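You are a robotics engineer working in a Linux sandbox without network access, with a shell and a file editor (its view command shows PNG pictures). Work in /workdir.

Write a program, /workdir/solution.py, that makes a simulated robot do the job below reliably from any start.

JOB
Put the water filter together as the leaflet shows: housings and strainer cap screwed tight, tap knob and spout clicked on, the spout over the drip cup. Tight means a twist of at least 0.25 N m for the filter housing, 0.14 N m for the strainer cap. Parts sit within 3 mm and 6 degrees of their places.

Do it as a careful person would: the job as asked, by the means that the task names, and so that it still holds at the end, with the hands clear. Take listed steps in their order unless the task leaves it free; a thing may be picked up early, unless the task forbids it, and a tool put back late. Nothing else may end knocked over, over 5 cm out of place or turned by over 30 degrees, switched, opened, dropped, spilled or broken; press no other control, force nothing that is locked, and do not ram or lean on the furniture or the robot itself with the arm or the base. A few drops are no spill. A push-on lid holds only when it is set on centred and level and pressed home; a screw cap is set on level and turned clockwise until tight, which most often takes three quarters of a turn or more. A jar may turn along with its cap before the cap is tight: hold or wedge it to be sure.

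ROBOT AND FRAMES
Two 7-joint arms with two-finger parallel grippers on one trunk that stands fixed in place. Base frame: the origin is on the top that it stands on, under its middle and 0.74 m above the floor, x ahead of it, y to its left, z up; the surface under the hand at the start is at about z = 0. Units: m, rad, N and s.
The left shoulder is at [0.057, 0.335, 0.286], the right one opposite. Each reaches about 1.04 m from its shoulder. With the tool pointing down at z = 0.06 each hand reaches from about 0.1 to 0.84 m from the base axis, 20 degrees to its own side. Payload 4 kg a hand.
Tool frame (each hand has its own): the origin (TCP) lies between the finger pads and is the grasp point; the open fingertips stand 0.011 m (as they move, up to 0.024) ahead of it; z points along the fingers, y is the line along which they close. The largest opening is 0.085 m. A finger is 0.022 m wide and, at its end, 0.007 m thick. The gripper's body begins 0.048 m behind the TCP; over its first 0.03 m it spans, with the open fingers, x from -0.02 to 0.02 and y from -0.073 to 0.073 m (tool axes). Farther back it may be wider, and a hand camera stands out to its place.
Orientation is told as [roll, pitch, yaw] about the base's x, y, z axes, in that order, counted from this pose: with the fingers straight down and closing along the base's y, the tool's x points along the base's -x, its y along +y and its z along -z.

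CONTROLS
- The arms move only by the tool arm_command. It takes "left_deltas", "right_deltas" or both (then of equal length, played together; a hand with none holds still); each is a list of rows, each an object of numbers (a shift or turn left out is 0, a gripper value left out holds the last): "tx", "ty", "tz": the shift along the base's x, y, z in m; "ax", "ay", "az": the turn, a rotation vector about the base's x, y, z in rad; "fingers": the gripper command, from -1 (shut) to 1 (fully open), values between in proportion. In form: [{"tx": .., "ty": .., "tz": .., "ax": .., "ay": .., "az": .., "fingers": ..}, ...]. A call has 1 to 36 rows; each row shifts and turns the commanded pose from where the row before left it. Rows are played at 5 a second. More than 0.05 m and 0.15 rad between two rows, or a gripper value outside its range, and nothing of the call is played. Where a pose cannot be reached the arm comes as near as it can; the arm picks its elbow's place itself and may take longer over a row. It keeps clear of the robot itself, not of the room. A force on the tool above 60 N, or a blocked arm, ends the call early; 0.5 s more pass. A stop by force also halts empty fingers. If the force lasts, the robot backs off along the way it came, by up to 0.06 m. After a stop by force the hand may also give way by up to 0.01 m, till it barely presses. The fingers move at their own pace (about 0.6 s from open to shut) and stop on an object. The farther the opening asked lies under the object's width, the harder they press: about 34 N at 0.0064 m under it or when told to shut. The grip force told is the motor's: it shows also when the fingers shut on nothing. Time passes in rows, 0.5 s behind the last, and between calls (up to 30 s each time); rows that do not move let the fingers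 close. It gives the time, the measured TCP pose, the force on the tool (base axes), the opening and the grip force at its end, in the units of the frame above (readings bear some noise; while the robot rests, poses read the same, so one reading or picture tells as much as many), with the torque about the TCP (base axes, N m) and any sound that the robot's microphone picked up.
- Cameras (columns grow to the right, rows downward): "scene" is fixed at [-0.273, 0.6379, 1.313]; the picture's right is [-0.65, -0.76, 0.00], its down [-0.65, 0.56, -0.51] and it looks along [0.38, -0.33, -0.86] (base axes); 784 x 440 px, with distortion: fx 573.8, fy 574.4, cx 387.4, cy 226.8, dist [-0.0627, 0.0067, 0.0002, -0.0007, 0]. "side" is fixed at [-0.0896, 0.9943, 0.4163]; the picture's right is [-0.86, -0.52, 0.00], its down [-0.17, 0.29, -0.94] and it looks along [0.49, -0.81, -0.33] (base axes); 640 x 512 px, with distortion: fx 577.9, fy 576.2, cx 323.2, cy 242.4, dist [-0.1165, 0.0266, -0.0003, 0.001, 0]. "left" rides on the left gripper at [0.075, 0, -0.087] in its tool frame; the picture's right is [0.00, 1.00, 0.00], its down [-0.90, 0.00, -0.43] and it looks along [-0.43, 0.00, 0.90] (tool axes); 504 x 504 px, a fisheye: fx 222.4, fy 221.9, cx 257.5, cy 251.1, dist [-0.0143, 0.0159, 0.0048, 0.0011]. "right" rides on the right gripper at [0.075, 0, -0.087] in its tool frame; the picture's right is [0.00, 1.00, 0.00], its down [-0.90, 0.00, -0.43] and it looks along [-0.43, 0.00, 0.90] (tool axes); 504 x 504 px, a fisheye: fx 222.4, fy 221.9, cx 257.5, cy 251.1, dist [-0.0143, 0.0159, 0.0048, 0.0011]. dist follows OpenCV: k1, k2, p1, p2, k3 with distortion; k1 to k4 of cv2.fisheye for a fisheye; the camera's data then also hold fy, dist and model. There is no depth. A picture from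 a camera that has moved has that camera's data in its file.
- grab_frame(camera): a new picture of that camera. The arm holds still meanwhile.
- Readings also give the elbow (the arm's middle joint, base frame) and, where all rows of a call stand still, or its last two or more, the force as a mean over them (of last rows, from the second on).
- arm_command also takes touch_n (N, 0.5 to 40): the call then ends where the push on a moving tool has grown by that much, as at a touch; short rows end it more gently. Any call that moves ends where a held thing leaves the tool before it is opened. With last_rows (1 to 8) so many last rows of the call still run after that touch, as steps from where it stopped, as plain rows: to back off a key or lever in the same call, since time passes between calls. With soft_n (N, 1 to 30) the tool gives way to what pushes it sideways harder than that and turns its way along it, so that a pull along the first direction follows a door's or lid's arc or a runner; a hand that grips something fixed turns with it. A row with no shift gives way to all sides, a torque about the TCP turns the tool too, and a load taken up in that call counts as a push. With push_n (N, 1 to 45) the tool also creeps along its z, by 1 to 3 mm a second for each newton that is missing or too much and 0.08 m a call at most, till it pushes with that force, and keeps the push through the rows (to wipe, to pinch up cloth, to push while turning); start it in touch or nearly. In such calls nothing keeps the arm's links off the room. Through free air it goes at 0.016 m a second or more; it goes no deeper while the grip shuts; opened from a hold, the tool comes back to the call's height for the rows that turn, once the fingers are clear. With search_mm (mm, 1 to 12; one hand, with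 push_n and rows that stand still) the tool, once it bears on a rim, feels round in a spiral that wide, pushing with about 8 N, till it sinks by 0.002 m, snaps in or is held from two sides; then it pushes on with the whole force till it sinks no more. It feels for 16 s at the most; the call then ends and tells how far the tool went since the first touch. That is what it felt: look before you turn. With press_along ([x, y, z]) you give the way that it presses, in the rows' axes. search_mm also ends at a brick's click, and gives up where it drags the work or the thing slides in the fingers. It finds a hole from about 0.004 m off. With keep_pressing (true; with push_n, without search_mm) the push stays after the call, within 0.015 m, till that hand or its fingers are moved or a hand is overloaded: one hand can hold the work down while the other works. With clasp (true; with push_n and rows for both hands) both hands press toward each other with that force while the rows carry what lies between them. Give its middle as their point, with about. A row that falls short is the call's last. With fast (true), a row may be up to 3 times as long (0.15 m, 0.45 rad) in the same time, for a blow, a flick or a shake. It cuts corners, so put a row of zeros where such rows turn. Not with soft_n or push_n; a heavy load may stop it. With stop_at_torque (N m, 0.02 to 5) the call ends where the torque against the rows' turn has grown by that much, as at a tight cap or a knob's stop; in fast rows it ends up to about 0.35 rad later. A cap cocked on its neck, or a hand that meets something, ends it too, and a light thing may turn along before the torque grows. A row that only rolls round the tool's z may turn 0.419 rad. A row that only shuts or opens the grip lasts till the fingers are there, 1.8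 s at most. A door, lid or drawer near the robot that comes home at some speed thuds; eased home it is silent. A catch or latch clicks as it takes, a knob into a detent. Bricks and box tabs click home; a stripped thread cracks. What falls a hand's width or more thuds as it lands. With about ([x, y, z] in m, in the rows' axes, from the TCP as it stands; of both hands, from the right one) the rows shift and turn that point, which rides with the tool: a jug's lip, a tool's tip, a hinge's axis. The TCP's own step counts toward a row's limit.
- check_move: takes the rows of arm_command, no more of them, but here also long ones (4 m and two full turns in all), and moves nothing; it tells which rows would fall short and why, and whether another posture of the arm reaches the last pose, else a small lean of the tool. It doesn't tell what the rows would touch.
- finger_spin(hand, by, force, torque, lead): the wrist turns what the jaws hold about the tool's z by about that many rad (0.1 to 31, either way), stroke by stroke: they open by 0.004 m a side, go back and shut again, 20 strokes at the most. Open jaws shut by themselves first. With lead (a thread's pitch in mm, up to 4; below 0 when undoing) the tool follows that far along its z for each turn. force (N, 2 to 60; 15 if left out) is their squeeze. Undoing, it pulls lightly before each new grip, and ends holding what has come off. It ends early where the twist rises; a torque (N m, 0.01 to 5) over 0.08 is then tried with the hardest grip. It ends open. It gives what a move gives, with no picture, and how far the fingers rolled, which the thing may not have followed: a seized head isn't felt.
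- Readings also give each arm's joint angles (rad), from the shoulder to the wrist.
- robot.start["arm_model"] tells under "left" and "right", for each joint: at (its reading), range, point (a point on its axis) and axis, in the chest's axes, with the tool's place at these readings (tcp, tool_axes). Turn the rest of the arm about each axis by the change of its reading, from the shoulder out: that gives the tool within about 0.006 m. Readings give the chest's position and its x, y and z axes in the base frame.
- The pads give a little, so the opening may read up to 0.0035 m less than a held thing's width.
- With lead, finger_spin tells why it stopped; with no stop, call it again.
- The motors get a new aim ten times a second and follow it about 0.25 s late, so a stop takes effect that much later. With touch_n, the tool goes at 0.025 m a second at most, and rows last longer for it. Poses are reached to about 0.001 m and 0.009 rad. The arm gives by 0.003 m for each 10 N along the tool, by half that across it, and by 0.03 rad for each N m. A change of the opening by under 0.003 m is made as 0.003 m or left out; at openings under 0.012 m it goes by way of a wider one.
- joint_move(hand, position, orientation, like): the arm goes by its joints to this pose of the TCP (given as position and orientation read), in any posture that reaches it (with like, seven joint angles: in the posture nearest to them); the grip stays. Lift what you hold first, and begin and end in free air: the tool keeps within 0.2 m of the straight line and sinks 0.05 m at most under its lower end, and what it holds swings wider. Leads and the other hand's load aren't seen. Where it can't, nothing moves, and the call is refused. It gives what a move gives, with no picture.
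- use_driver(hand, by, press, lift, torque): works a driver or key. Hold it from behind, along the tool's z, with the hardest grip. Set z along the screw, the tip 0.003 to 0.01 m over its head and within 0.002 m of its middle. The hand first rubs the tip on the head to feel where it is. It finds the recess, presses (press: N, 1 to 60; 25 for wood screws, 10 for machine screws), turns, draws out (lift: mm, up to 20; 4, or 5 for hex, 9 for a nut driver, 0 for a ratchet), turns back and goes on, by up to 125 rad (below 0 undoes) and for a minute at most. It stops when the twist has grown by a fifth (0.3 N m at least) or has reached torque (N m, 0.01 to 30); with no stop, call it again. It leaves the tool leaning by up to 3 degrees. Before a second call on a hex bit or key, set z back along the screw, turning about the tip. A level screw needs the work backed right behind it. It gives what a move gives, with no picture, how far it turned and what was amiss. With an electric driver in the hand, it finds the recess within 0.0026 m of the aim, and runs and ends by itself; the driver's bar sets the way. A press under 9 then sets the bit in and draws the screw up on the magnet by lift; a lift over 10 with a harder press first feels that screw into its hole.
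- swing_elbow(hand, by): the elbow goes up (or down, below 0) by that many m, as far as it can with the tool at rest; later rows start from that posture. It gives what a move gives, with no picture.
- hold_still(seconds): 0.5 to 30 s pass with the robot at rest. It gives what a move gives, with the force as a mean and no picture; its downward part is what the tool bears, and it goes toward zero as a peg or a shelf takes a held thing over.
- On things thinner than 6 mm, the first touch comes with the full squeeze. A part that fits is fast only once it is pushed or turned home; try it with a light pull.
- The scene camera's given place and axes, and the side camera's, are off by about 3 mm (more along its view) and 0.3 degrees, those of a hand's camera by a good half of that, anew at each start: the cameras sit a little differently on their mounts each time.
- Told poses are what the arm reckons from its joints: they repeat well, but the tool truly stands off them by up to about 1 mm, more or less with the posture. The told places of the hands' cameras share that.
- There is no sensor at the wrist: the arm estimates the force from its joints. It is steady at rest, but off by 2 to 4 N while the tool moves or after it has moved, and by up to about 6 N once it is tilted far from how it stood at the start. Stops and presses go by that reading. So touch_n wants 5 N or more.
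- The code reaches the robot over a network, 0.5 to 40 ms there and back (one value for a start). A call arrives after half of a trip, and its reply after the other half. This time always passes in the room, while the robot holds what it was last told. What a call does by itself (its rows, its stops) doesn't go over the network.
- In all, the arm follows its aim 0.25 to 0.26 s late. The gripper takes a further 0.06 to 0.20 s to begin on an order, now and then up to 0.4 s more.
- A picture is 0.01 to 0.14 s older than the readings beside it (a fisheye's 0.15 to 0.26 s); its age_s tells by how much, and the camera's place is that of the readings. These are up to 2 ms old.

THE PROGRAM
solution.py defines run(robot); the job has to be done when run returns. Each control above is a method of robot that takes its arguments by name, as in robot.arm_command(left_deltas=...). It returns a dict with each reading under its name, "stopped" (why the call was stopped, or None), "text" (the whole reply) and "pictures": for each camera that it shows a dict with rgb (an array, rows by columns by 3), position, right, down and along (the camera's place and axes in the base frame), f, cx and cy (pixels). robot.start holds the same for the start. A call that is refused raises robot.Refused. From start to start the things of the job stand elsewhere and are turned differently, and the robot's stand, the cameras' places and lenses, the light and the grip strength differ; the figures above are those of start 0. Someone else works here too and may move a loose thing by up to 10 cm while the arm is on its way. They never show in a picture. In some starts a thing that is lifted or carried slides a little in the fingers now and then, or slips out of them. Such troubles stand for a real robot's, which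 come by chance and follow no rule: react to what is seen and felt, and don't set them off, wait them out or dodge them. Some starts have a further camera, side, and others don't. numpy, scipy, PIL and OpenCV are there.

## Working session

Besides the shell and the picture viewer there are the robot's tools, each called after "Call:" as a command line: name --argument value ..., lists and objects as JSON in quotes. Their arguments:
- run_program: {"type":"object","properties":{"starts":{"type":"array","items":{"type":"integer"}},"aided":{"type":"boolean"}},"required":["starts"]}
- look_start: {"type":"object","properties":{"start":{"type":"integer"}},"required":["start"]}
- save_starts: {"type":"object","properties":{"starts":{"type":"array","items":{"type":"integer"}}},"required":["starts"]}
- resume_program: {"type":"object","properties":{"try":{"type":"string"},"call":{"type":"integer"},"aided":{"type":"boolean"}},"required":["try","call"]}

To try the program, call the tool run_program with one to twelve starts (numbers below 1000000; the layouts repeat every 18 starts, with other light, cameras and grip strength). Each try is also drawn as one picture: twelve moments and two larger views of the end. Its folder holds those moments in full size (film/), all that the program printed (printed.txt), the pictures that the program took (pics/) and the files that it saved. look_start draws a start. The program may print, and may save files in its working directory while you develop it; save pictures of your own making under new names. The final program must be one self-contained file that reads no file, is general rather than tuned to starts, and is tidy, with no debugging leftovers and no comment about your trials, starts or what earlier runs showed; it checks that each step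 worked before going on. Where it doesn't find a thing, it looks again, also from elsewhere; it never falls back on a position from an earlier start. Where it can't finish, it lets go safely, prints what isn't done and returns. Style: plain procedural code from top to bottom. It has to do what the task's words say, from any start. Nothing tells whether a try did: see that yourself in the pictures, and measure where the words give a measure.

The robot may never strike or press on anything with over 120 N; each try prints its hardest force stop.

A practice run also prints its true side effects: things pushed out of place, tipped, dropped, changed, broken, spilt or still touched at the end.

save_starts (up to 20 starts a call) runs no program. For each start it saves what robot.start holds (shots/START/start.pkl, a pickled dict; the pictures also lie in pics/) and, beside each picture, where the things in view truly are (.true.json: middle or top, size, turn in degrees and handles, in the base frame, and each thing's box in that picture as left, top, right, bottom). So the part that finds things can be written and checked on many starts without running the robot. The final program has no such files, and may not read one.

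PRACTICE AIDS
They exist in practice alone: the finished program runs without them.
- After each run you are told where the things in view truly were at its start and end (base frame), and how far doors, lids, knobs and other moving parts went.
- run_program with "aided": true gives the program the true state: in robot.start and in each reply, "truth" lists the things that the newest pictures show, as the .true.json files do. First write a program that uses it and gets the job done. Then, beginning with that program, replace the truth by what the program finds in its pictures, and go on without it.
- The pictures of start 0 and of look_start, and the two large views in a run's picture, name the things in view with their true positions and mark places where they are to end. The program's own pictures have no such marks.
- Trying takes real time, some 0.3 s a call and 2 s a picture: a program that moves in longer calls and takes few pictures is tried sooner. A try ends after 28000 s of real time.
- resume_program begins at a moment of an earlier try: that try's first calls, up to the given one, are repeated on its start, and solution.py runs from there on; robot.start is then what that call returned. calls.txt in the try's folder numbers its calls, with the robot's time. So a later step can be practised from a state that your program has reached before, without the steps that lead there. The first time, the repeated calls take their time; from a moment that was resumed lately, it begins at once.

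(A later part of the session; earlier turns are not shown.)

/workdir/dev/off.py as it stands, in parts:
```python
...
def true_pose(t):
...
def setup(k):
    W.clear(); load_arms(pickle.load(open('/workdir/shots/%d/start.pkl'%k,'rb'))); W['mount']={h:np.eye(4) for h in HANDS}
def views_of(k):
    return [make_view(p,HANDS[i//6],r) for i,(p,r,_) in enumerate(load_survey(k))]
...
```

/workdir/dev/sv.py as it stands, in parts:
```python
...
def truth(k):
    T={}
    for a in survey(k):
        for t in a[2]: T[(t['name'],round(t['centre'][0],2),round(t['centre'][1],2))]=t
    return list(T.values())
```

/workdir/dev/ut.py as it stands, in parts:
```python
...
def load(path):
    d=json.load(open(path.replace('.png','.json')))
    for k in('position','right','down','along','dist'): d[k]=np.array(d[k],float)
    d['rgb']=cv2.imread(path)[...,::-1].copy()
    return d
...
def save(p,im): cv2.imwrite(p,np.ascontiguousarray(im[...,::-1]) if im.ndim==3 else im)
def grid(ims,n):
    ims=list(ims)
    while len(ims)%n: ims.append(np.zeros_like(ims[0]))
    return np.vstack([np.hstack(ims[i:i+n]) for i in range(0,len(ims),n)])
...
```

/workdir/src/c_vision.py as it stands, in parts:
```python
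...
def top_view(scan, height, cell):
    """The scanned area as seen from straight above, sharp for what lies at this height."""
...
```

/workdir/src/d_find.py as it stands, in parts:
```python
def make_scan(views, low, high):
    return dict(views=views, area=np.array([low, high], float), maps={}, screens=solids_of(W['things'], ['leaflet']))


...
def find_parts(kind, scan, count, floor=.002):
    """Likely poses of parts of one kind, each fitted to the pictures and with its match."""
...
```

```bash
cd /workdir; cat src/c_vision.py src/d_find.py
```

```text
# ---------------------------------------------------------------- pictures

def eye(view):
    """The camera's pose, corrected for how it sits on its mount."""
    return view['told'] @ W['mount'][view['hand']]


def project(view, points):
    T = eye(view)
    x, y, z = np.moveaxis((points - T[:3, 3]) @ T[:3, :3], -1, 0)
    off = np.hypot(x, y) + 1e-9
    angle = np.minimum(np.arctan2(off, z), 1.5)
    scale = angle * np.polyval(view['lens'], angle ** 2) / off
    return np.stack([x * scale, y * scale], -1) * view['focus'] + view['middle']


def make_view(picture, hand, readings):
    """A picture as logarithms of its colours, with a fourth layer that is 0 where it shows the robot."""
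    axes = Rotation.from_matrix(np.c_[picture['right'], picture['down'], picture['along']]).as_matrix()
    view = dict(hand=hand, told=pose(picture['position'], axes), lens=np.r_[picture['dist'][::-1], 1],
                focus=np.array([picture['f'], picture['fy']]), middle=np.array([picture['cx'], picture['cy']]))
    clear = np.zeros(picture['rgb'].shape[:2], np.uint8)
    cv2.circle(clear, view['middle'].astype(int), int(.475 * len(clear)), 1, -1)
    around = unit(np.array([d for d in itertools.product((-1, 0, 1), repeat=3) if any(d)]))
    for arm in HANDS:
        width = max(readings[arm + '_gripper_width'], 0)
        balls = np.vstack([finger_balls(width), hand_balls(width)])
        balls = balls[balls[:, 2] > (-.09 if arm == hand else -1)]
        for centre, radius in zip(*robot_balls(arm, np.array(readings[arm + '_joint angles']), balls)):
            blot(clear, view, centre + (radius + .001) * around)
    for T, half in TRUNK:
        for z in np.linspace(-1, 1, 12):
            section = around * np.r_[half[[0, -2]], 0] + (0, 0, z * half[-1])
            blot(clear, view, carry(T, np.vstack([section, section + (0, 0, half[-1] / 6 * (z < 1))])))
    view['image'] = np.dstack([np.log(picture['rgb'].astype(np.float32) + 10), cv2.erode(clear, np.ones((3, 3)))])
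    return view


def blot(mask, view, points):
    """Clears the part of the mask that a small convex body covers."""
    T = eye(view)
    if (unit(points - T[:3, 3]) @ T[:3, 2]).max() > .3:
        cv2.fillConvexPoly(mask, cv2.convexHull(project(view, points).round().astype(np.int32)), 0)


def sample(view, points):
    where = project(view, points).astype(np.float32)
    return cv2.remap(view['image'], where[..., 0], where[..., 1], cv2.INTER_LINEAR)


def silhouette(rows, camera):
    """The rows that are edges as seen from there: their places, outward directions and colours."""
    back = unit(camera - rows[:, :3])
    facing = (rows[:, 6:9] * back).sum(1)
    shown = (rows[:, 15] > 0) | ((facing > 0) != ((rows[:, 9:12] * back).sum(1) > 0))
    out = np.cross(rows[:, 3:6], back) * np.where((facing > 0) | (rows[:, 15] > 0), 1, -1)[:, None]
    shown &= np.linalg.norm(out, axis=1) > .3
    out = unit(out[shown])
    return rows[shown, :3] + out * rows[shown, 15:], out, rows[shown, 12:15]


def edges(thing, view, reach, others):
    """Looks across the thing's outline, reach pixels each way, for the edge in the picture.

    Gives for each point in plain sight its place, its outward direction, the size of a pixel there,
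    how many pixels farther out the edge lies and how clear that edge is.
    """
    camera = eye(view)[:3, 3]
    points, out, colour = silhouette(reframe(KINDS[thing['kind']]['outline'], thing['pose']), camera)
    distance = np.linalg.norm(camera - points, axis=1)
    line_of_sight = points[:, None] + np.geomspace(.006, .3, 22)[:, None] * ((camera - points) / distance[:, None])[:, None]
    keep = (gap(line_of_sight, others, .002) > .001).all(1) & (distance < .7)
    if not keep.any():
        return np.zeros((0, 3)), np.zeros((0, 3)), *np.zeros((3, 0))
    points, out, colour, pixel = points[keep], out[keep], colour[keep], distance[keep] / view['focus'][0]
    steps = np.arange(-reach - 2, reach + 2.1, .5)
    across = sample(view, points[:, None] + steps[:, None] * (out * pixel[:, None])[:, None])
    level = np.einsum('nsc,nc->ns', across[..., :3], colour)
    drop = level[:, :-6] - level[:, 6:]
    slope = (level[:, 1:-5] - level[:, 5:-1] + level[:, 2:-4] - level[:, 4:-2]) * .75
    steps = steps[3:-3]
    peak = (slope[:, 1:-1] >= slope[:, :-2]) & (slope[:, 1:-1] >= slope[:, 2:])
    merit = peak * np.minimum(slope[:, 1:-1], 1.2) * (1 - .4 * (steps[1:-1] / reach) ** 2)
    i, at = np.arange(len(points)), merit.argmax(1) + 1
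    before, top, after = slope[i, at - 1], slope[i, at], slope[i, at + 1]
    offset = steps[at] + .25 * np.clip((after - before) / np.maximum(2 * top - before - after, 1e-6), -1, 1)
    clarity = np.clip(drop[i, at], 0, 1) * (merit[i, at - 1] > 0)
    keep = across[:, len(steps) // 2 - 1:len(steps) // 2 + 8, 3].min(1) > .99
    clarity *= across[i, at, 3] * across[i, at + 6, 3]
    return points[keep], out[keep], pixel[keep], offset[keep], clarity[keep]


def normal_equations(thing, view, reach, others, centre):
    """Least-squares terms for a shift of the thing and a turn about the centre; wild points count little."""
    points, out, pixel, offset, clarity = edges(thing, view, reach, others)
    J = np.hstack([out, np.cross(points - centre, out)]) / pixel[:, None]
    weight = clarity ** 2 / (1 + (offset / (.35 * reach)) ** 2)
    return J.T @ (J * weight[:, None]), J.T @ (offset * weight)


def fit(thing, views, spread, others=(), reaches=(5, 4, 3, 2, 2), frame=None):
    """Moves the thing onto its outline in the pictures, and gives how well it then matches (0 to 1).

    spread tells how far it may be off: shifts along and turns about the axes of frame.
    """
    frame = pose(thing['pose'][:3, 3]) if frame is None else frame
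    centre, axes = frame[:3, 3], np.kron(np.eye(2), frame[:3, :3])
    stiffness = axes @ np.diag(1 / np.square(spread)) @ axes.T
    moved = np.zeros(6)
    for reach in reaches:
        terms = [normal_equations(thing, view, reach, others, centre) for view in views]
        step = np.linalg.solve(stiffness + sum(t[0] for t in terms), sum(t[1] for t in terms) - stiffness @ moved)
        thing['pose'] = pose(centre + step[:3], turn(step[3:])) @ shifted(thing['pose'], -centre)
        centre, moved = centre + step[:3], moved + step
    return match(thing, views, others)


def match(thing, views, others=()):
    """The share of the thing's outline that the pictures bear out; what is hardly seen gets little."""
    found = seen = 0
    for view in views:
        _, _, pixel, offset, clarity = edges(thing, view, 2, others)
        weight = np.minimum(1, .0015 / pixel) ** 2
        found += (weight * clarity * np.exp(-(offset / 1.8) ** 2)).sum()
        seen += weight.sum()
    return found / (seen + 6)


def calibrate(thing, views, others):
    """Finds how the hand cameras sit on their mounts, from views of one thing from many sides."""
    stiffness = np.diag(1 / np.square(np.r_[ON_TABLE, np.tile((.001, .001, .002, .002, .002, .002), 2)]))
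    moved = np.zeros(18)
    for hand, at in zip(HANDS, (6, 12)):
        moved[at:at + 6] = np.r_[W['mount'][hand][:3, 3], turn_between(np.eye(3), W['mount'][hand][:3, :3])]
    for reach in (4, 3, 2, 2, 2):
        A, b = stiffness.copy(), -stiffness @ moved
        centre = thing['pose'][:3, 3]
        for view in views:
            H, g = normal_equations(thing, view, reach, others, centre)
            R, lever = eye(view)[:3, :3], centre - eye(view)[:3, 3]
            J, at = np.eye(6, 18), 6 + 6 * HANDS.index(view['hand'])
            J[:, at:at + 6] = -np.block([[R, np.cross(R.T, lever).T], [np.zeros((3, 3)), R]])
            A, b = A + J.T @ H @ J, b + J.T @ g
        step = np.linalg.solve(A, b)
        moved += step
        thing['pose'] = pose(centre + step[:3], turn(step[3:6]) @ thing['pose'][:3, :3])
        for hand, at in zip(HANDS, (6, 12)):
            W['mount'][hand] = pose(moved[at:at + 3], turn(moved[at + 3:at + 6]))


# ---------------------------------------------------------------- finding things

ON_TABLE = (.02, .02, .0002, .0005, .0005, .3)


def top_view(scan, height, cell):
    """The scanned area as seen from straight above, sharp for what lies at this height."""
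    key = round(height / .006), cell
    if key not in scan['maps']:
        low, high = scan['area']
        cells = np.ceil((high - low) / cell / 6).astype(int)
        x, y = np.meshgrid(*[low[i] + (np.arange(cells[i]) * 6 + 2.5) * cell for i in (0, 1)], indexing='ij')
        points = np.stack([x, y, np.full_like(x, key[0] * .006)], -1)
        size = tuple(6 * cells[::-1])
        total, weights = 0, 1e-9
        for view in scan['views']:
            camera = eye(view)[:3, 3]
            sight = points[:, :, None] + np.linspace(.04, .7, 8)[:, None] * (camera - points)[:, :, None]
            weight = (gap(sight, scan['screens'], .002) > 0).all(-1) * unit(camera - points)[..., 2] ** 5
            where = cv2.resize(project(view, points).astype(np.float32), size)
            flat = cv2.remap(view['image'], where[..., 0], where[..., 1], cv2.INTER_LINEAR)
            weight = cv2.resize(weight.astype(np.float32), size) * flat[..., 3] * cv2.blur(flat[..., 3], (9, 9)) ** 4
            if weight.max() > 0:
                usual = np.median(flat[::4, ::4, :3][weight[::4, ::4] >= .2 * weight[::4, ::4].max()], 0)
                total, weights = total + (flat[..., :3] - usual) * weight[..., None], weights + weight[..., None]
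        scan['maps'][key] = cv2.GaussianBlur(total / weights, (0, 0), .6)
    return scan['maps'][key]


def candidates(kind, stances, scan, cell, count):
    """The most likely poses of a thing in the scanned area; stances are its poses at x = y = 0."""
    shape = np.array(top_view(scan, 0, cell).shape[:2])
    best, which, levels = np.full(shape, -9, np.float32), np.zeros(shape, int), {}
    border = int(.36 / cell)
    for n, stance in enumerate(stances):
        points, out, colours = silhouette(reframe(KINDS[kind]['outline'], stance), (.001, .002, 50))
        chosen = np.linspace(0, len(points) - 1, min(len(points), 60)).astype(int)
        total = np.zeros(shape, np.float32)
        for point, way, colour in zip(points[chosen], out[chosen], colours[chosen]):
            key = round(point[2] / .006), tuple(colour)
            if key not in levels:
                levels[key] = np.pad(top_view(scan, point[2], cell) @ colour.astype(np.float32), border, 'edge')
            (a, b), (c, d) = [border + np.round(point[:2] / cell + by * way[:2]).astype(int) for by in (-.8, 1.6)]
            drop = levels[key][a:a + shape[0], b:b + shape[1]] - levels[key][c:c + shape[0], d:d + shape[1]]
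            total += np.clip(drop, -.3, .8, out=drop)
        total /= len(chosen)
        which[total > best] = n
        best = np.maximum(best, total)
    found = []
    for _ in range(count):
        i, j = np.unravel_index(best.argmax(), shape)
        found.append((best[i, j], shifted(stances[which[i, j]], np.r_[scan['area'][0] + cell * np.array([i, j]), 0])))
        cv2.circle(best, (int(j), int(i)), 8, -9, -1)
    return found


def make_scan(views, low, high):
    return dict(views=views, area=np.array([low, high], float), maps={}, screens=solids_of(W['things'], ['leaflet']))


def things_of(kind):
    return [thing for thing in W['things'] if thing['kind'] == kind]


def covers(thing, p, margin=0.):
    """Whether a point lies over the base or a tray."""
    half = KINDS[thing['kind']]['solids'][0][1]
    return (np.abs((p - thing['pose'][:3, 3]) @ thing['pose'][:3, :2]) < half[:2] + margin).all()


def floor_under(p):
    return max([0] + [height for kind, height in (('tray', .004), ('base', DECK)) for t in things_of(kind) if covers(t, p)])


def find_large(kind, scan, yaws, count=1):
    found = []
    for _, T in candidates(kind, pose(R=spin(Z, yaws)), scan, .005, count + 3):
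        thing = dict(kind=kind, pose=T)
        thing['match'] = fit(thing, scan['views'], ON_TABLE, scan['screens'], (8, 6, 5, 4, 3, 2))
        found.append(thing)
    kept = []
    for thing in sorted(found, key=lambda t: -t['match']):
        if thing['match'] > .25 and all(np.linalg.norm(thing['pose'][:3, 3] - t['pose'][:3, 3]) > .2 for t in kept):
            kept.append(thing)
    return kept[:count]


def find_table(scan):
    """The table's two corners: on each side, the first long straight edge on the way out from the robot."""
    flat = top_view(scan, 0, .005)
    grid = [scan['area'][0, axis] + .005 * np.arange(flat.shape[axis]) for axis in (0, 1)]
    inner = np.array([(-.03, -.5), (.62, .38)])
    corners = np.zeros((2, 2))
    for axis, other in ((0, 1), (1, 0)):
        band = np.moveaxis(flat, axis, 0)[:, (grid[other] > inner[0, other]) & (grid[other] < inner[1, other])]
        step, where = np.percentile(np.abs(band[2:] - band[:-2]).sum(-1), 65, axis=1), grid[axis][1:-1]
        for side, beyond in enumerate((inner[0, axis] - where, where - inner[1, axis])):
            strength = step * (beyond > 0)
            corners[side, axis] = where[np.argmin(np.where(strength > .4 * strength.max(), beyond, 9))]
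    return corners


def stances_of(kind):
    """The ways a part can rest on a level surface at height 0, in groups that are searched together."""
    spec = KINDS[kind]
    if kind == 'ring':
        return [pose((0, 0, .0105))[None], pose((0, 0, .0025))[None]]
    return [pose((0, 0, spec['half']))[None], pose((0, 0, spec['radius']), spin(Z, circle(32)[:16]) @ spin(Y, np.pi / 2))]


def rest_spread(thing):
    return ON_TABLE if abs(thing['pose'][2, 2]) > .9 else (.02, .02, .001, .015, .015, .3)


def views_near(views, p):
    return sorted(views, key=lambda v: np.linalg.norm(eye(v)[:3, 3] - p))[:6]


def find_parts(kind, scan, count, floor=.002):
    """Likely poses of parts of one kind, each fitted to the pictures and with its match."""
    found, fixed = [], solids_of(W['things'], ['leaflet', 'base'])
    for stances in stances_of(kind):
        for score, T in candidates(kind, shifted(stances, floor * Z), scan, .0025, count + 2):
            p = T[:3, 3]
            if score < .1 or abs(floor_under(p) - floor) > .01 or gap(p[None], fixed + TRUNK)[0] < .002:
                continue
            options = [shifted(T, (floor_under(p) - floor) * Z)]
            if kind == 'housing':
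                options.append(options[0] @ pose(R=spin(X, np.pi)))
            for option in options:
                thing = dict(kind=kind, pose=option, score=score)
                thing['match'] = fit(thing, views_near(scan['views'], p), rest_spread(thing), fixed, (4, 3, 2, 2))
                found.append(thing)
    return found
```

```bash
cd /workdir; cat dev/off.py dev/sv.py dev/t1.py dev/lay.py dev/lib0.py dev/lib1.py dev/mk.sh
```

```text
import sys,pickle,time; sys.path.insert(0,'/workdir/dev')
from sv import survey as load_survey, truth, save, grid
import glob
for f in sorted(glob.glob('/workdir/src/[a-y]_*.py')): exec(compile(open(f).read(),f,'exec'))
NAME={'sealing ring':'ring','filter housing':'housing','mesh strainer':'strainer','strainer cap':'cap','tap knob':'knob','drip cup':'cup','water filter base':'base','water filter leaflet':'leaflet','cartridge tray':'tray','spout tray':'tray'}
def true_pose(t):
    kind=NAME.get(t['name'],t['name']); c=np.array(t['centre']); y=np.radians(t['yaw'])
    if kind=='base': T=pose((*c[:2],0),spin(Z,y))
    elif kind=='tray': T=pose((*c[:2],0),spin(Z,y+np.pi/2))
    elif kind=='leaflet': T=pose((*c[:2],0),spin(Z,y+np.pi/2))@pose((-.0965,0,0))
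    elif kind=='spout': T=pose((*c[:2],.004),spin(Z,y+np.pi/2))@pose((.040,0,0),spin(Y,-.035))
    elif t['tilt']>60: T=pose(c,spin(Z,y)@spin(Y,np.pi/2))
    else: T=pose(c)
    return dict(kind=kind,pose=T)
def setup(k):
    W.clear(); load_arms(pickle.load(open('/workdir/shots/%d/start.pkl'%k,'rb'))); W['mount']={h:np.eye(4) for h in HANDS}
def views_of(k):
    return [make_view(p,HANDS[i//6],r) for i,(p,r,_) in enumerate(load_survey(k))]
def rgb_of(v,dim=True):
    im=np.exp(v['image'][...,:3])-10
    if dim: im=im*(1-.5*(1-v['image'][...,3:]))+(1-v['image'][...,3:])*np.array([60,0,60])
    return np.clip(im,0,255).astype(np.uint8)
def overlay(v,things,zoom=2,at=None,size=60,others=(),dim=True):
    im=rgb_of(v,dim); o=np.zeros(2)
    if at is not None:
        c=project(v,np.array(at,float)); o=np.round(c)-size; im=cv2.warpAffine(im,np.array([[1,0,-o[0]],[0,1,-o[1]]],float),(2*size,2*size))
    im=cv2.resize(im,None,fx=zoom,fy=zoom,interpolation=cv2.INTER_CUBIC)
    for t in things:
        P,out,px,off,cl=edges(t,v,2,others)
        for uv,c in zip((project(v,P)-o+.5)*zoom-.5,cl):
            cv2.circle(im,(int(uv[0]*16),int(uv[1]*16)),16,(255,255,0) if c>.4 else (255,0,255),-1,16,4)
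    return im
import sys,pickle,glob,json; sys.path.insert(0,'/workdir/dev')
from ut import *
def survey(k):
    return pickle.load(open(glob.glob('/workdir/runs/01[23]_start%d/e.pkl'%k)[0],'rb'))['survey']
def truth(k):
    T={}
    for a in survey(k):
        for t in a[2]: T[(t['name'],round(t['centre'][0],2),round(t['centre'][1],2))]=t
    return list(T.values())
exec(open('/workdir/dev/off.py').read())
np.set_printoptions(precision=1,suppress=True,linewidth=200)
def err(t,T):
    c=[x for x in T if x['kind']==t['kind']]; x=min(c,key=lambda x:np.linalg.norm(x['pose'][:3,3]-t['pose'][:3,3]))
    return np.linalg.norm(x['pose'][:3,3]-t['pose'][:3,3])*1000, np.degrees(np.arccos(np.clip(x['pose'][:3,0]@t['pose'][:3,0],-1,1)))
for k in range(18):
    setup(k); V=views_of(k); T=[true_pose(t) for t in truth(k)]; W['things']=[]; t0=time.time()
    L=find_large('leaflet',make_scan(V,(.3,-.5),(.9,.4)),np.arange(-.3,.31,.03)); W['things']+=L
    scan=make_scan(V,(-.22,-1.0),(.86,.86))
    tb=find_table(scan); scan=make_scan(V,*tb)
    B=find_large('base',scan,circle(120)); calibrate(B[0],V,scan['screens']); W['things']+=B
    R=find_large('tray',scan,circle(120)[:60],2); W['things']+=R
    print(k,'%.1fs'%(time.time()-t0),[(t['kind'],round(t['match'],2),*np.round(err(t,T),1).tolist()) for t in L+B+R],(tb*100).ravel())
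    pickle.dump((W['things'],W['mount'],tb),open('/tmp/big%d.pkl'%k,'wb'))
import re,sys
ab={'carbon cartridge':'C','drip cup':'cup','filter housing':'H','mesh strainer':'str','mineral cartridge':'M','sealing ring':'R','sediment cartridge':'S','spout':'sp','strainer cap':'cap','tap knob':'kn','water filter base':'B','water filter leaflet':'L'}
ks=[int(a) for a in sys.argv[1:]]
for l in open('/workdir/dev/all.txt'):
    if l.startswith('----'):
        k=int(l.split()[1]); 
        if k in ks: print('\n#',k,end=' ')
        continue
    if k not in ks: continue
    m=re.match(r'\s+([a-z ]+) \[(.*?)\] \[(.*?)\] (\S+) (\S+)',l)
    c=[round(float(x)*1000) for x in m[2].split(',')]; a=ab.get(m[1],m[1])
    print(a+'(%d,%d,%d'%tuple(c)+(' y%s'%m[4][:-2] if a in('H','B','sp') or 'tray' in a else '')+(' t'+m[5] if m[5] not in('0','2') and a!='H' else '')+')',end=' ')
print()
import numpy as np, cv2, pickle, time
from scipy.spatial.transform import Rotation as Rot
R0=np.diag([-1.,1.,-1.])
def rpy2R(o): return Rot.from_euler('xyz',o).as_matrix()@R0
def R2rpy(R): return Rot.from_matrix(R@R0.T).as_euler('xyz')
def rv(v): return Rot.from_rotvec(v).as_matrix()
def down(yaw=0,pitch=0): return rv([0,0,yaw])@rv([0,pitch,0])@R0
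class S: pass
def init(robot):
    S.robot=robot; S.last=robot.start
def pose(h):
    return np.array(S.last[h+'_position']), rpy2R(S.last[h+'_orientation'])
def rows_to(p0,R0_,p,R,step=.045,ang=.14,n=None,fingers=None):
    d=np.array(p)-p0; w=Rot.from_matrix(R@R0_.T).as_rotvec()
    n=n or max(1,int(np.ceil(max(np.linalg.norm(d)/step,np.linalg.norm(w)/ang))))
    r=dict(tx=d[0]/n,ty=d[1]/n,tz=d[2]/n,ax=w[0]/n,ay=w[1]/n,az=w[2]/n)
    r={k:float(v) for k,v in r.items()}
    if fingers is not None: r['fingers']=fingers
    return [dict(r) for _ in range(n)]
def cmd(h,rows,**k):
    for i in range(0,len(rows),36):
        r=S.robot.arm_command(**{h+'_deltas':rows[i:i+36]},**k); S.last=r
        if r['stopped']: print('STOP',r['stopped']); break
    return r
def move(h,p,R=None,step=.045,fingers=None,**k):
    p0,Ra=pose(h)
    if R is None: R=Ra
    return cmd(h,rows_to(p0,Ra,p,R,step=step,fingers=fingers),**k)
def grip(h,w):
    return cmd(h,[dict(fingers=float(np.clip(w/.085*2-1,-1,1)))])
def grab(c):
    r=S.robot.grab_frame(camera=c); return r['pictures'][c]
def spin(axis, angle):
    K = np.cross(np.eye(3), axis)
    angle = np.asarray(angle, float)[..., None, None]
    return np.eye(3) + np.sin(angle) * K + (1 - np.cos(angle)) * (K @ K)
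EX,EY,EZ=np.eye(3)
ARM={}
def forward(hand, q):
    m = ARM[hand]; q=np.asarray(q,float)
    R, t = np.eye(3), np.zeros(3); joints=[]
    for i in range(7):
        point = R @ m['point'][i] + t
        R = R @ spin(m['axis'][i], q[..., i] - m['at'][i])
        t = point - R @ m['point'][i]
        joints.append(np.broadcast_to(point,t.shape))
    return R @ m['tcp'] + t, R @ m['axes'], np.stack(joints, -2)
def load_arms(start):
    for h in('left','right'):
        m=start['arm_model'][h]; o=np.array(start['chest position']); ax=np.array(m['axis'])
        ARM[h]=dict(at=np.array(m['at']),range=np.array(m['range']),point=np.array(m['point'])+o,axis=ax/np.linalg.norm(ax,axis=1)[:,None],tcp=np.array(m['tcp'])+o,axes=Rot.from_matrix(np.array(m['tool_axes']).T).as_matrix())
        s=1 if h=='left' else -1
        ARM[h]['sign']=np.array([-s,1,s,1,s,1,s]); ARM[h]['shoulder']=np.array([.06,.33*s,.2857])
def inverse(hand,p,R,twist=0.,flip=1):
    m=ARM[hand]; L1,L2,L3=.4208,.3143,.3095
    aim=np.array(p,float)
    for _ in range(3):
        D=aim-L3*R[...,2]-m['shoulder']
        q4=np.arccos(np.clip(((D*D).sum(-1)-L1*L1-L2*L2)/(2*L1*L2),-1,1))
        a,b,c=L2*np.sin(q4)*np.cos(twist),L2*np.sin(q4)*np.sin(twist),L1+L2*np.cos(q4)
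        X=np.sqrt(np.maximum(D[...,0]**2+D[...,1]**2-b*b,1e-6))
        q1=np.arctan2(D[...,1],D[...,0])-np.arctan2(b,X); q2=np.arctan2(X,D[...,2])-np.arctan2(a,c); q3=twist+0*q1
        W=np.swapaxes(spin(EZ,q1)@spin(EY,q2)@spin(EZ,q3)@spin(EY,q4),-1,-2)@R@np.diag([-1.,-1,1])
        q5=np.arctan2(flip*W[...,1,2],flip*W[...,0,2]); q6=flip*np.arccos(np.clip(W[...,2,2],-1,1)); q7=np.arctan2(flip*W[...,2,1],-flip*W[...,2,0])
        q=np.stack([q1,q2,q3,q4,q5,q6,q7],-1)*m['sign']
        miss=p-forward(hand,q)[0]; aim=aim+miss
    return q,np.minimum((q-m['range'][:,0]).min(-1),(m['range'][:,1]-q).min(-1))-(np.linalg.norm(miss,axis=-1)>.003)
def jm(h,p,R):
    p=np.array(p,float); q,ok=inverse(h,p,R)
    if ok<0: print('IK?',h,p,q.round(2))
    r=S.robot.joint_move(hand=h,position=p.tolist(),orientation=R2rpy(R).tolist(),like=q.tolist()); S.last=r
    if r['stopped']: print('JSTOP',r['stopped'])
    return r
def settle(t=.5):
    S.last=S.robot.hold_still(seconds=t); return S.last
OUT={}
def shot(c,name):
    settle(); r=S.robot.grab_frame(camera=c); OUT.setdefault(name,[]).append((r['pictures'][c],{k:v for k,v in S.last.items() if k!='pictures'},r.get('truth')))
    return r.get('truth')
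def show(tag,r,h):
    extra={k:v for k,v in r.items() if not k.startswith(('left_','right_','chest')) and k not in('text','truth','pictures','time','stopped') and 'joints allow' not in k}
    print(tag,'p',r[h+'_position'],'o',r[h+'_orientation'],'F',r[h+'_ft_force'],'Tz',r[h+'_torque'][2],'w',r[h+'_gripper_width'],r[h+'_gripper_force'],extra or '',r['stopped'] or '')
def tr(truth,name):
    if isinstance(truth,dict): truth=truth.get('things',truth)
    return [(t['centre'],t['yaw'],t['tilt'],t['size']) for t in truth if name in t['name']]
def tip(w): return .024-.057*(.995-np.sqrt(1-(w/.114-.1)**2))
def fing(w): return float(np.clip(w/.0853*2-1,-1,1))
def grip(h,w): return cmd(h,[dict(fingers=fing(w))])
def cmd(h,rows,**k):
    for i in range(0,len(rows),36):
        r=S.robot.arm_command(**{h+'_deltas':rows[i:i+36]},**k); S.last=r
        if r['stopped']: break
    return r
def show(tag,r,h):
    extra={k:v for k,v in r.items() if not k.startswith(('left_','right_','chest','stopped')) and k not in('text','truth','pictures','time') and 'joints allow' not in k}
    print(tag,'p',r[h+'_position'],'o',r[h+'_orientation'],'F',r[h+'_ft_force'],'Tz',r[h+'_torque'][2],'w',r[h+'_gripper_width'],r[h+'_gripper_force'],extra or '',(r['stopped'] or '')[:110])
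def B12(u,v): return np.array([.342+v,-.14-u,0])
def up(z): return np.array([0,0,z])
def frame(z,y):
    z=np.array(z,float)/np.linalg.norm(z); y=np.array(y,float); return np.c_[np.cross(y,z),y,z]
def yaw_for_q7(h,p,q7):
    ys=np.linspace(-np.pi,np.pi,73); q,ok=inverse(h,np.array(p),spin(EZ,ys)@R0); return ys[np.argmin(abs(q[:,6]*ARM[h]['sign'][6]-q7))]
def jm(h,p,R):
    p=np.array(p,float); q,ok=inverse(h,p,R)
    if ok<0: print('IK?',h,p,q.round(2))
    q0=np.array(S.last[h+'_joint angles'])
    for n in range(1,6):
        P=forward(h,q0+np.linspace(0,1,8*n+1)[:,None]*(q-q0))[0]
        if all(P[8*i:8*i+9,2].min()>min(P[8*i,2],P[8*i+8,2])-.03 and np.linalg.norm(P[8*i+4]-(P[8*i]+P[8*i+8])/2)<.12 for i in range(n)): break
    for i in range(1,n+1):
        qi=q0+(q-q0)*i/n; pi,Ri=(p,R) if i==n else forward(h,qi)[:2]
        r=S.robot.joint_move(hand=h,position=pi.tolist(),orientation=R2rpy(Ri).tolist(),like=qi.tolist()); S.last=r
        if r['stopped']: print('JSTOP',r['stopped'])
    if n>1: print('split',n)
    return r
def tr(truth,name,near=None):
    T=[(t['centre'],t['yaw'],t['tilt']) for t in truth if name in t['name']]
    if near is None: near=pose(S.h)[0]
    return min(T,key=lambda t:np.linalg.norm(np.array(t[0])-near)) if T else None
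def run(robot):
    try: main(robot)
    finally: pickle.dump(OUT,open('e.pkl','wb'))
#!/bin/bash
cat /workdir/dev/lib0.py /workdir/dev/lib1.py "$1" > /workdir/solution.py
```

```bash
cd /workdir; python3 dev/lay.py 0 1 2 3 4 5 6 7 8 9 10 11 12 13 14 15 16 17; cat dev/ut.py; cat dev/s1.py
```

```text
# 0 C(413,-250,52) cup(550,-222,12) H(138,477,27 y-111) H(383,-453,27 y-33) H(586,382,27 y-34) str(392,526,16) M(400,455,52) R(228,-208,15) R(250,372,15) R(250,460,15) S(382,346,52) sp(389,-310,71 y-85) cap(179,160,15) kn(366,-262,15) B(334,61,29 y-79) L(603,64,133) 
# 1 C(285,-382,52) cup(176,-5,12) H(153,-177,27 y-89) H(295,579,27 y141) H(580,353,27 y75) str(173,455,8 t90) M(190,547,48) R(243,364,15) R(248,452,15) R(256,-239,15) S(312,388,52) sp(411,-351,71 y-89) cap(176,138,15) kn(328,-282,15) B(350,67,29 y-92) L(592,60,133) 
# 2 C(261,-502,52) cup(159,-601,12) H(174,-223,27 y111) H(199,-27,27 y-103) H(533,216,27 y-101) str(326,118,20) M(314,349,48) R(250,-415,15) R(250,172,15) R(250,260,15) S(359,172,52) sp(403,-530,71 y-90) cap(581,334,15) kn(333,-411,15) B(342,-140,29 y-90) L(604,-91,133) 
# 3 C(202,-227,48) cup(299,-541,16) H(211,367,27 y-34) H(310,-665,27 y-14) H(384,370,27 y-1) str(454,96,20) M(174,-120,48) R(242,250,15) R(245,162,15) R(250,-415,15) S(343,197,52) sp(403,-530,71 y-90) cap(406,257,19) kn(371,-467,15) B(343,-148,29 y-87) L(603,-87,133) 
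# 4 C(213,-635,52) cup(557,-558,12) H(282,347,27 y170) H(323,256,31 y153) H(357,-541,31 y-171) str(521,227,16) M(108,-32,48) R(175,-502,15) R(191,161,15) R(193,249,15) S(284,172,52) sp(334,-608,71 y-87) cap(162,-123,15) kn(263,-508,15) B(287,-172,29 y-88) L(516,-204,133) 
# 5 C(187,-337,48) cup(166,-228,12) H(156,-60,27 y177) H(406,225,31 y-143) H(438,-480,31 y-177) str(552,222,16) M(87,29,48) R(250,172,15) R(250,260,15) R(258,-449,15) S(354,216,52) sp(409,-567,71 y-91) cap(451,131,19) kn(361,-505,15) B(342,-140,29 y-90) L(595,-130,133) 
# 6 C(267,-495,52) cup(556,-521,12) H(302,0,27 y125) H(383,-670,27 y39) H(408,373,27 y172) str(392,-21,16) M(430,120,52) R(250,-415,15) R(250,172,15) R(250,260,15) S(319,213,52) sp(403,-530,71 y-90) cap(300,376,15) kn(336,-418,15) B(295,-163,29 y178) L(592,-140,133) 
# 7 C(222,-431,52) cup(319,-502,12) H(76,152,27 y64) H(333,-303,31 y-102) H(405,264,31 y2) str(472,455,16) M(443,84,48) R(246,-308,15) R(250,272,15) R(250,360,15) S(331,316,52) sp(401,-419,71 y-89) cap(376,479,15) kn(289,-422,15) B(289,-21,29 y90) L(604,-71,133) 
# 8 C(548,-328,48) cup(149,-263,12) H(397,433,27 y0) H(409,-394,31 y-88) H(424,292,31 y-178) str(297,201,20) M(602,310,48) R(250,-315,15) R(250,272,15) R(250,360,15) S(348,297,52) sp(403,-430,71 y-90) cap(200,-110,15) kn(342,-332,15) B(352,-13,29 y-91) L(600,-40,133) 
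# 9 C(176,-253,48) cartridge tray(342,190,6 y-90) cup(236,-495,16) H(146,26,27 y112) H(373,372,27 y-167) H(520,-643,27 y-56) str(342,39,16) M(502,229,48) R(250,-415,15) R(250,172,15) R(250,260,15) S(327,168,52) sp(403,-530,71 y-90) cap(173,-159,15) kn(342,-470,15) B(337,-167,29 y91) 
# 10 C(276,-372,48) cup(348,-323,12) H(356,1,27 y61) H(406,-465,31 y16) H(452,157,31 y-87) str(290,339,16) M(256,-2,48) R(199,-460,15) R(250,172,15) R(250,260,15) S(342,185,52) sp(368,-548,71 y-80) cap(560,302,15) kn(321,-471,15) B(290,-172,29 y174) L(589,-156,133) 
# 11 C(538,-541,48) cartridge tray(342,190,6 y-90) cup(110,-535,12) H(159,-223,27 y-39) H(423,253,31 y-98) H(590,192,27 y37) str(442,194,20) M(412,129,52) R(250,-415,15) R(250,172,15) R(250,260,15) S(334,237,52) sp(403,-530,71 y-90) cap(306,386,15) kn(365,-473,15) B(335,-141,29 y-88) 
# 12 C(457,-299,48) cup(404,-435,16) H(166,-57,27 y143) H(173,-298,27 y81) H(562,169,27 y74) str(87,104,16) M(426,112,52) R(214,-469,15) R(250,172,15) R(250,260,15) S(321,172,52) sp(385,-555,71 y-80) cap(115,45,15) kn(353,-514,15) B(342,-140,29 y-90) L(592,-140,133) 
# 13 C(226,-584,52) cup(598,-448,12) H(139,-115,27 y-4) H(388,-687,27 y164) H(451,291,27 y-11) str(249,35,20) M(411,145,52) R(218,113,15) R(220,201,15) R(250,-465,15) S(294,94,52) sp(403,-580,71 y-90) cap(516,143,15) kn(285,-521,15) B(342,-174,29 y-91) L(606,-186,133) 
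# 14 C(78,-439,48) cup(268,-620,16) H(366,116,31 y-129) H(382,-558,31 y-168) H(534,135,27 y60) str(236,23,20) M(325,342,48) R(181,109,15) R(193,196,15) R(230,-497,15) S(274,109,52) sp(375,-621,71 y-93) cap(372,12,19) kn(328,-539,15) B(268,-213,29 y74) L(548,-210,133) 
# 15 C(541,-389,48) cup(132,-453,12) H(341,226,30 y-82) H(432,-410,57 y-90) H(451,125,57 y16) str(526,124,16) M(525,216,48) R(250,-415,15) R(250,172,15) R(250,260,15) S(342,184,52) sp(403,-530,71 y-90) cap(63,71,15) kn(313,-477,15) B(302,-152,29 y-56) L(600,-126,133) 
# 16 C(186,-671,48) cup(357,-670,12) H(379,191,31 y-86) H(420,312,27 y159) H(501,-496,27 y67) str(172,-103,16) M(69,212,48) R(194,-430,15) R(200,122,15) R(200,210,15) S(292,135,52) sp(334,-560,71 y-96) cap(555,184,15) kn(262,-490,15) B(297,-166,29 y-83) L(551,-134,133) 
# 17 C(50,-603,48) cup(100,-431,12) H(374,64,31 y179) H(489,161,27 y-125) H(547,-534,27 y95) str(59,-129,16) M(68,48,48) R(200,-465,15) R(200,122,15) R(200,210,15) S(305,105,52) sp(353,-580,71 y-90) cap(307,331,15) kn(261,-551,15) B(254,-192,29 y100) L(542,-190,133) 
import json,cv2,numpy as np,glob,os
def load(path):
    d=json.load(open(path.replace('.png','.json')))
    for k in('position','right','down','along','dist'): d[k]=np.array(d[k],float)
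    d['rgb']=cv2.imread(path)[...,::-1].copy()
    return d
def project(c,P):
    P=np.asarray(P,float)-c['position']
    x,y,z=P@c['right'],P@c['down'],P@c['along']
    k=c['dist']
    if c['model']=='fisheye':
        r=np.hypot(x,y)+1e-12; t=np.arctan2(r,z); t2=t*t
        s=t*(1+t2*(k[0]+t2*(k[1]+t2*(k[2]+t2*k[3]))))/r
        u,v=x*s,y*s
    else:
        x,y=x/z,y/z; r2=x*x+y*y; s=1+r2*(k[0]+r2*(k[1]+r2*k[4]))
        u=x*s+2*k[2]*x*y+k[3]*(r2+2*x*x); v=y*s+k[2]*(r2+2*y*y)+2*k[3]*x*y
    return np.stack([c['f']*u+c['cx'],c['fy']*v+c['cy']],-1)
def plane(c,o,ex,ey,w,h,res):
    a=(np.arange(w)-(w-1)/2)*res; b=(np.arange(h)-(h-1)/2)*res
    P=np.array(o)+a[None,:,None]*np.array(ex)+b[:,None,None]*np.array(ey)
    uv=project(c,P).astype(np.float32)
    return cv2.remap(c['rgb'],uv[...,0],uv[...,1],cv2.INTER_CUBIC)
def save(p,im): cv2.imwrite(p,np.ascontiguousarray(im[...,::-1]) if im.ndim==3 else im)
def grid(ims,n):
    ims=list(ims)
    while len(ims)%n: ims.append(np.zeros_like(ims[0]))
    return np.vstack([np.hstack(ims[i:i+n]) for i in range(0,len(ims),n)])
def rays(c,uv):
    uv=np.asarray(uv,float).reshape(-1,2)
    K=np.array([[c['f'],0,c['cx']],[0,c['fy'],c['cy']],[0,0,1]])
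    if c['model']=='fisheye':
        x=(uv[:,0]-c['cx'])/c['f']; y=(uv[:,1]-c['cy'])/c['fy']; rd=np.hypot(x,y)+1e-12; t=rd.copy(); k=c['dist']
        for _ in range(8):
            t2=t*t; t=rd/(1+t2*(k[0]+t2*(k[1]+t2*(k[2]+t2*k[3]))))
        d=np.stack([np.sin(t)*x/rd,np.sin(t)*y/rd,np.cos(t)],-1)
    else:
        n=cv2.undistortPoints(uv[:,None],K,c['dist'])[:,0]; d=np.c_[n,np.ones(len(n))]; d/=np.linalg.norm(d,axis=1)[:,None]
    return d@np.array([c['right'],c['down'],c['along']])
def tri(os_,ds):
    A=sum(np.eye(3)-np.outer(d,d) for d in ds); b=sum((np.eye(3)-np.outer(d,d))@o for o,d in zip(os_,ds))
    p=np.linalg.solve(A,b); return p,max(np.linalg.norm(np.cross(p-o,d)) for o,d in zip(os_,ds))
def main(robot):
    init(robot); load_arms(robot.start); t0=time.time()
    def jq(h,q):
        p,R,_=forward(h,q); jm(h,p,R)
    park=np.array([0,-.25,0,1.0,0,1.9,0])
    cmd('left',[dict(fingers=-1)]); cmd('right',[dict(fingers=-1)])
    jq('right',park)
    for h,s in(('left',1),('right',-1)):
        for x,y,z,d in[(.35,.15,.33,-1.57),(.24,.08,.33,-2.6),(.50,.10,.35,0),(.48,.38,.35,.3),(.33,.40,.33,1.57),(.16,.46,.42,2.9)]:
            jm(h,[x,s*y,z],down(np.pi+s*d)); shot(h,'survey')
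        jq(h,park)
    print(round(t0%10000),round(time.time()-t0))
```

View /workdir/start0/pics/000_scene.png

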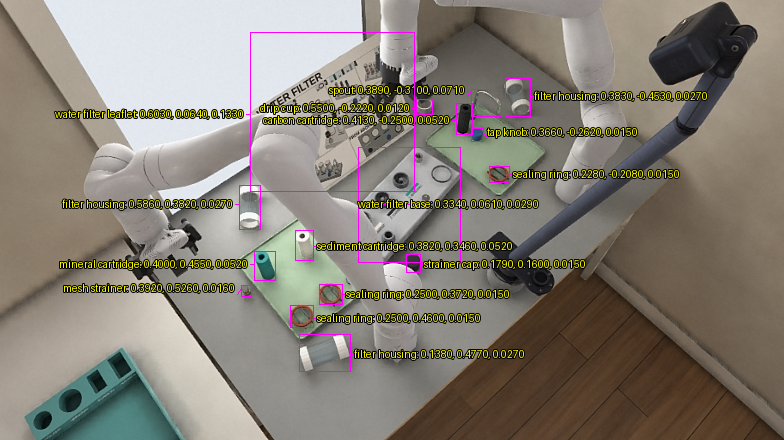

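```bash
cd /workdir; cat > dev/t1b.py <<'EOF'
exec(open('/workdir/dev/off.py').read())
np.set_printoptions(precision=3,suppress=True,linewidth=200)
ims=[]
for k in (2,5,9,13):
    setup(k); W['things'],W['mount'],tb=pickle.load(open('/tmp/big%d.pkl'%k,'rb')); V=views_of(k)
    scan=make_scan(V,(-.22,-1.0),(.86,.86))
    f=top_view(scan,0,.005)
    ims.append(np.clip(np.exp(f)*140,0,255).astype(np.uint8)[::-1,::-1])
save('/workdir/dev/a.png',cv2.resize(grid(ims,2),None,fx=1.6,fy=1.6))
EOF
ls /tmp/big*.pkl | wc -l; python3 dev/t1b.py
```

```text
18
```

View /workdir/dev/a.png

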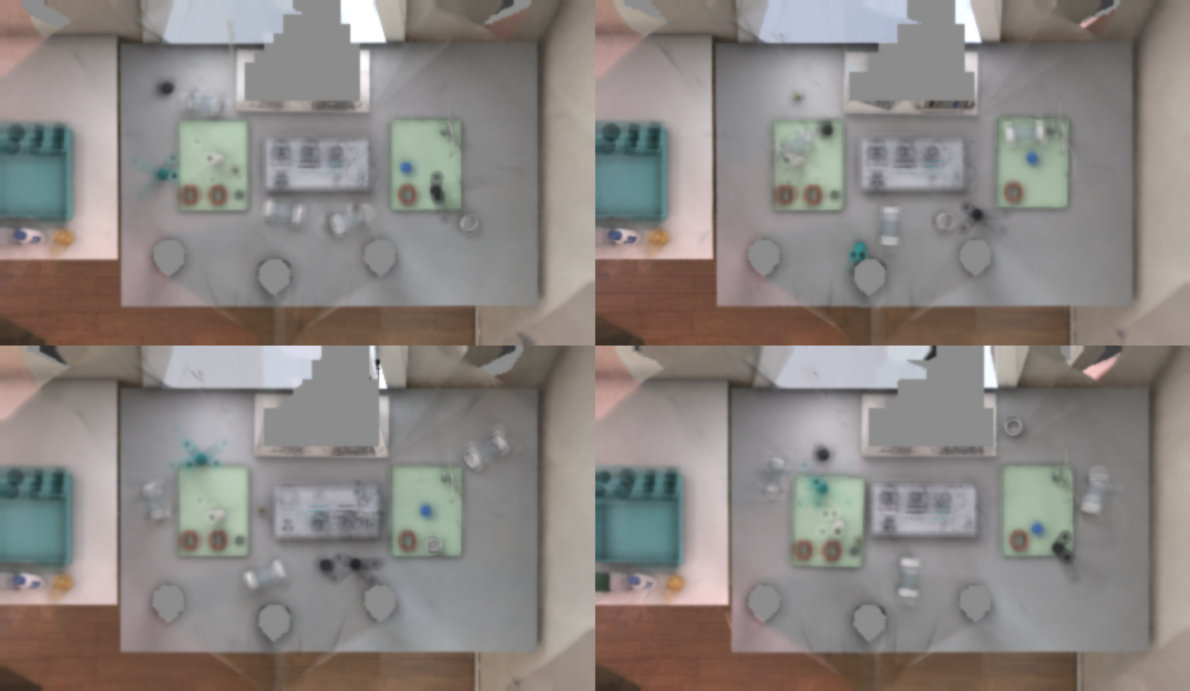

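```bash
cd /workdir; python3 - <<'EOF'
s=open('src/d_find.py').read()
s=s.replace("for axis, other in ((0, 1), (1, 0)):","for axis, other, share in ((0, 1, 65), (1, 0, 35)):").replace(".sum(-1), 65, axis=1)",".sum(-1), share, axis=1)")
open('src/d_find.py','w').write(s)
EOF
python3 dev/t1.py | sed 's/\[(.*)\]//' 
cat > dev/t2.py <<'EOF'
exec(open('/workdir/dev/off.py').read())
np.set_printoptions(precision=1,suppress=True,linewidth=200)
ks=[int(a) for a in sys.argv[1:]] or range(18)
N={'ring':3,'housing':3}
for k in ks:
    setup(k); W['things'],W['mount'],tb=pickle.load(open('/tmp/big%d.pkl'%k,'rb')); V=views_of(k); T=[true_pose(t) for t in truth(k)]; t0=time.time()
    scan=make_scan(V,*tb); print('#',k)
    for kind in KINDS:
        if 'radius' not in KINDS[kind]: continue
        F=sorted(find_parts(kind,scan,N.get(kind,1)),key=lambda t:-t['match'])
        s=''
        for t in F[:N.get(kind,1)*(2 if kind=='housing' else 1)+2]:
            x=min(T,key=lambda x:np.linalg.norm(x['pose'][:3,3]-t['pose'][:3,3])); d=np.linalg.norm(x['pose'][:3,3]-t['pose'][:3,3])*1000
            a=np.degrees(np.arccos(np.clip(x['pose'][:3,2]@t['pose'][:3,2],-1,1)))
            s+=' [%.2f/%.2f %s]'%(t['match'],t['score'],('%.1fmm %.0f'%(d,a)) if x['kind']==kind and d<15 else 'x'+x['kind'][:4]+'%.0f'%d)
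        print('  ',kind[:8],s)
    print('%.1fs'%(time.time()-t0))
EOF
python3 dev/t2.py 0 1 15
```

```text
0 1.5s  [ -9.5 -61.5  71.5  67.5]
1 1.4s  [ -9.5 -61.5  70.   68. ]
2 1.5s  [ -9.5 -82.   72.   48. ]
3 1.5s  [ -9.5 -81.5  72.   47.5]
4 1.5s  [-14. -87.  67.  44.]
5 1.5s  [ -9.5 -81.5  72.   48. ]
6 1.5s  [ -9.  -81.5  71.5  47.5]
7 1.5s  [ -9.5 -71.5  72.   58. ]
8 1.5s  [ -9.5 -71.5  72.   58. ]
9 1.5s  [ -9.5 -81.5  72.   48. ]
10 1.5s  [ -9.5 -81.5  72.   48. ]
11 1.5s  [ -9.5 -82.   72.   48. ]
12 1.5s  [ -9.5 -81.5  72.5  48. ]
13 1.4s  [ -9.5 -86.5  72.   43. ]
14 1.4s  [-14.  -86.5  67.   43. ]
15 1.4s  [ -9.5 -81.5  72.   48. ]
16 1.5s  [-14.  -86.5  67.   44. ]
17 1.5s  [-14.5 -86.5  67.   43. ]
# 0
   ring  [0.79/0.62 2.0mm 0] [0.60/0.43 0.8mm 0] [0.59/0.38 8.5mm 0] [0.57/0.50 1.0mm 0] [0.44/0.37 8.8mm 0]
   sediment  [0.44/0.41 0.5mm 0] [0.35/0.36 xcup183] [0.25/0.35 xmine0]
   carbon c  [0.84/0.67 1.8mm 0] [0.28/0.31 xknob25] [0.27/0.32 xspou33]
   mineral   [0.56/0.59 0.5mm 0] [0.19/0.22 xcarb2] [0.15/0.16 xmine47]
   housing  [0.69/0.49 2.3mm 0] [0.65/0.44 2.4mm 0] [0.58/0.49 2.3mm 178] [0.56/0.44 3.0mm 180] [0.54/0.30 xhous84] [0.47/0.30 xhous87] [0.46/0.37 2.2mm 1] [0.42/0.37 1.8mm 179]
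   strainer  [0.39/0.50 xring20] [0.38/0.51 xring21] [0.35/0.52 xring16]
   cap  [0.74/0.49 1.3mm 0] [0.55/0.47 2.2mm 90] [0.53/0.48 xcarb33]
   knob  [0.60/0.65 0.5mm 0] [0.55/0.47 4.1mm 90] [0.31/0.22 xring2]
   cup  [0.78/0.78 1.3mm 0] [0.34/0.24 xcap3] [0.05/nan xhous495]
2.6s
# 1
   ring  [0.81/0.63 0.7mm 0] [0.71/0.52 1.7mm 0] [0.69/0.62 1.8mm 0] [0.59/0.36 9.0mm 0] [0.51/0.47 8.9mm 0]
   sediment  [0.63/0.62 1.4mm 0] [0.31/0.42 xmine1] [0.24/0.38 xcarb72]
   carbon c  [0.87/0.69 0.6mm 0] [0.25/0.32 xcarb45] [0.11/0.29 xhous128]
   mineral   [0.78/0.58 1.3mm 0] [0.28/0.24 xmine45] [0.22/0.24 xcarb1]
   housing  [0.74/0.39 1.5mm 1] [0.69/0.40 1.2mm 0] [0.65/0.39 1.6mm 178] [0.62/0.40 2.2mm 178] [0.40/0.34 xhous88] [0.37/0.34 xhous86] [0.32/0.32 xleaf133] [0.32/0.30 xcup41]
   strainer  [0.66/0.77 2.6mm 90] [0.39/0.54 xring18] [0.38/0.46 12.2mm 90]
   cap  [0.85/0.61 1.7mm 0] [0.64/0.56 2.4mm 90] [0.56/0.58 xcarb33]
   knob  [0.80/0.70 0.9mm 0] [0.71/0.50 2.0mm 90] [0.68/0.20 3.5mm 90]
   cup  [0.82/0.75 1.5mm 0] [0.34/0.25 xcap3] [0.06/nan xcarb434]
2.8s
# 15
   ring  [0.82/0.65 0.9mm 0] [0.78/0.53 1.5mm 0] [0.64/0.45 8.9mm 0] [0.63/0.50 0.9mm 0] [0.59/0.29 10.0mm 0]
   sediment  [0.69/0.72 1.9mm 0] [0.42/0.39 xcarb198] [0.40/0.43 xcarb179]
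   carbon c  [0.73/0.60 1.1mm 0] [0.25/0.33 xstra177] [0.23/0.28 xstra182]
   mineral   [0.75/0.59 1.2mm 0] [0.21/0.19 xmine47] [0.21/0.17 xmine46]
   housing  [0.65/0.32 2.3mm 90] [0.60/0.58 0.5mm 0] [0.60/0.58 0.5mm 180] [0.56/0.52 0.8mm 0] [0.55/0.32 2.5mm 90] [0.52/0.52 1.0mm 180] [0.41/0.32 xring46] [0.39/0.32 xring45]
   strainer  [0.38/0.51 xring19] [0.36/0.52 xring20] [0.32/0.51 xring19]
   cap  [0.75/0.55 2.1mm 0] [0.55/0.50 2.7mm 90] [0.41/0.53 xcarb33]
   knob  [0.73/0.77 0.9mm 0] [0.65/0.63 4.5mm 90] [0.45/0.23 7.3mm 90]
   cup  [0.61/0.63 2.0mm 0] [0.42/0.35 xhous41] [0.07/nan xcup385]
2.8s/workdir/src/c_vision.py:196: RuntimeWarning: invalid value encountered in divide
  total /= len(chosen)
```

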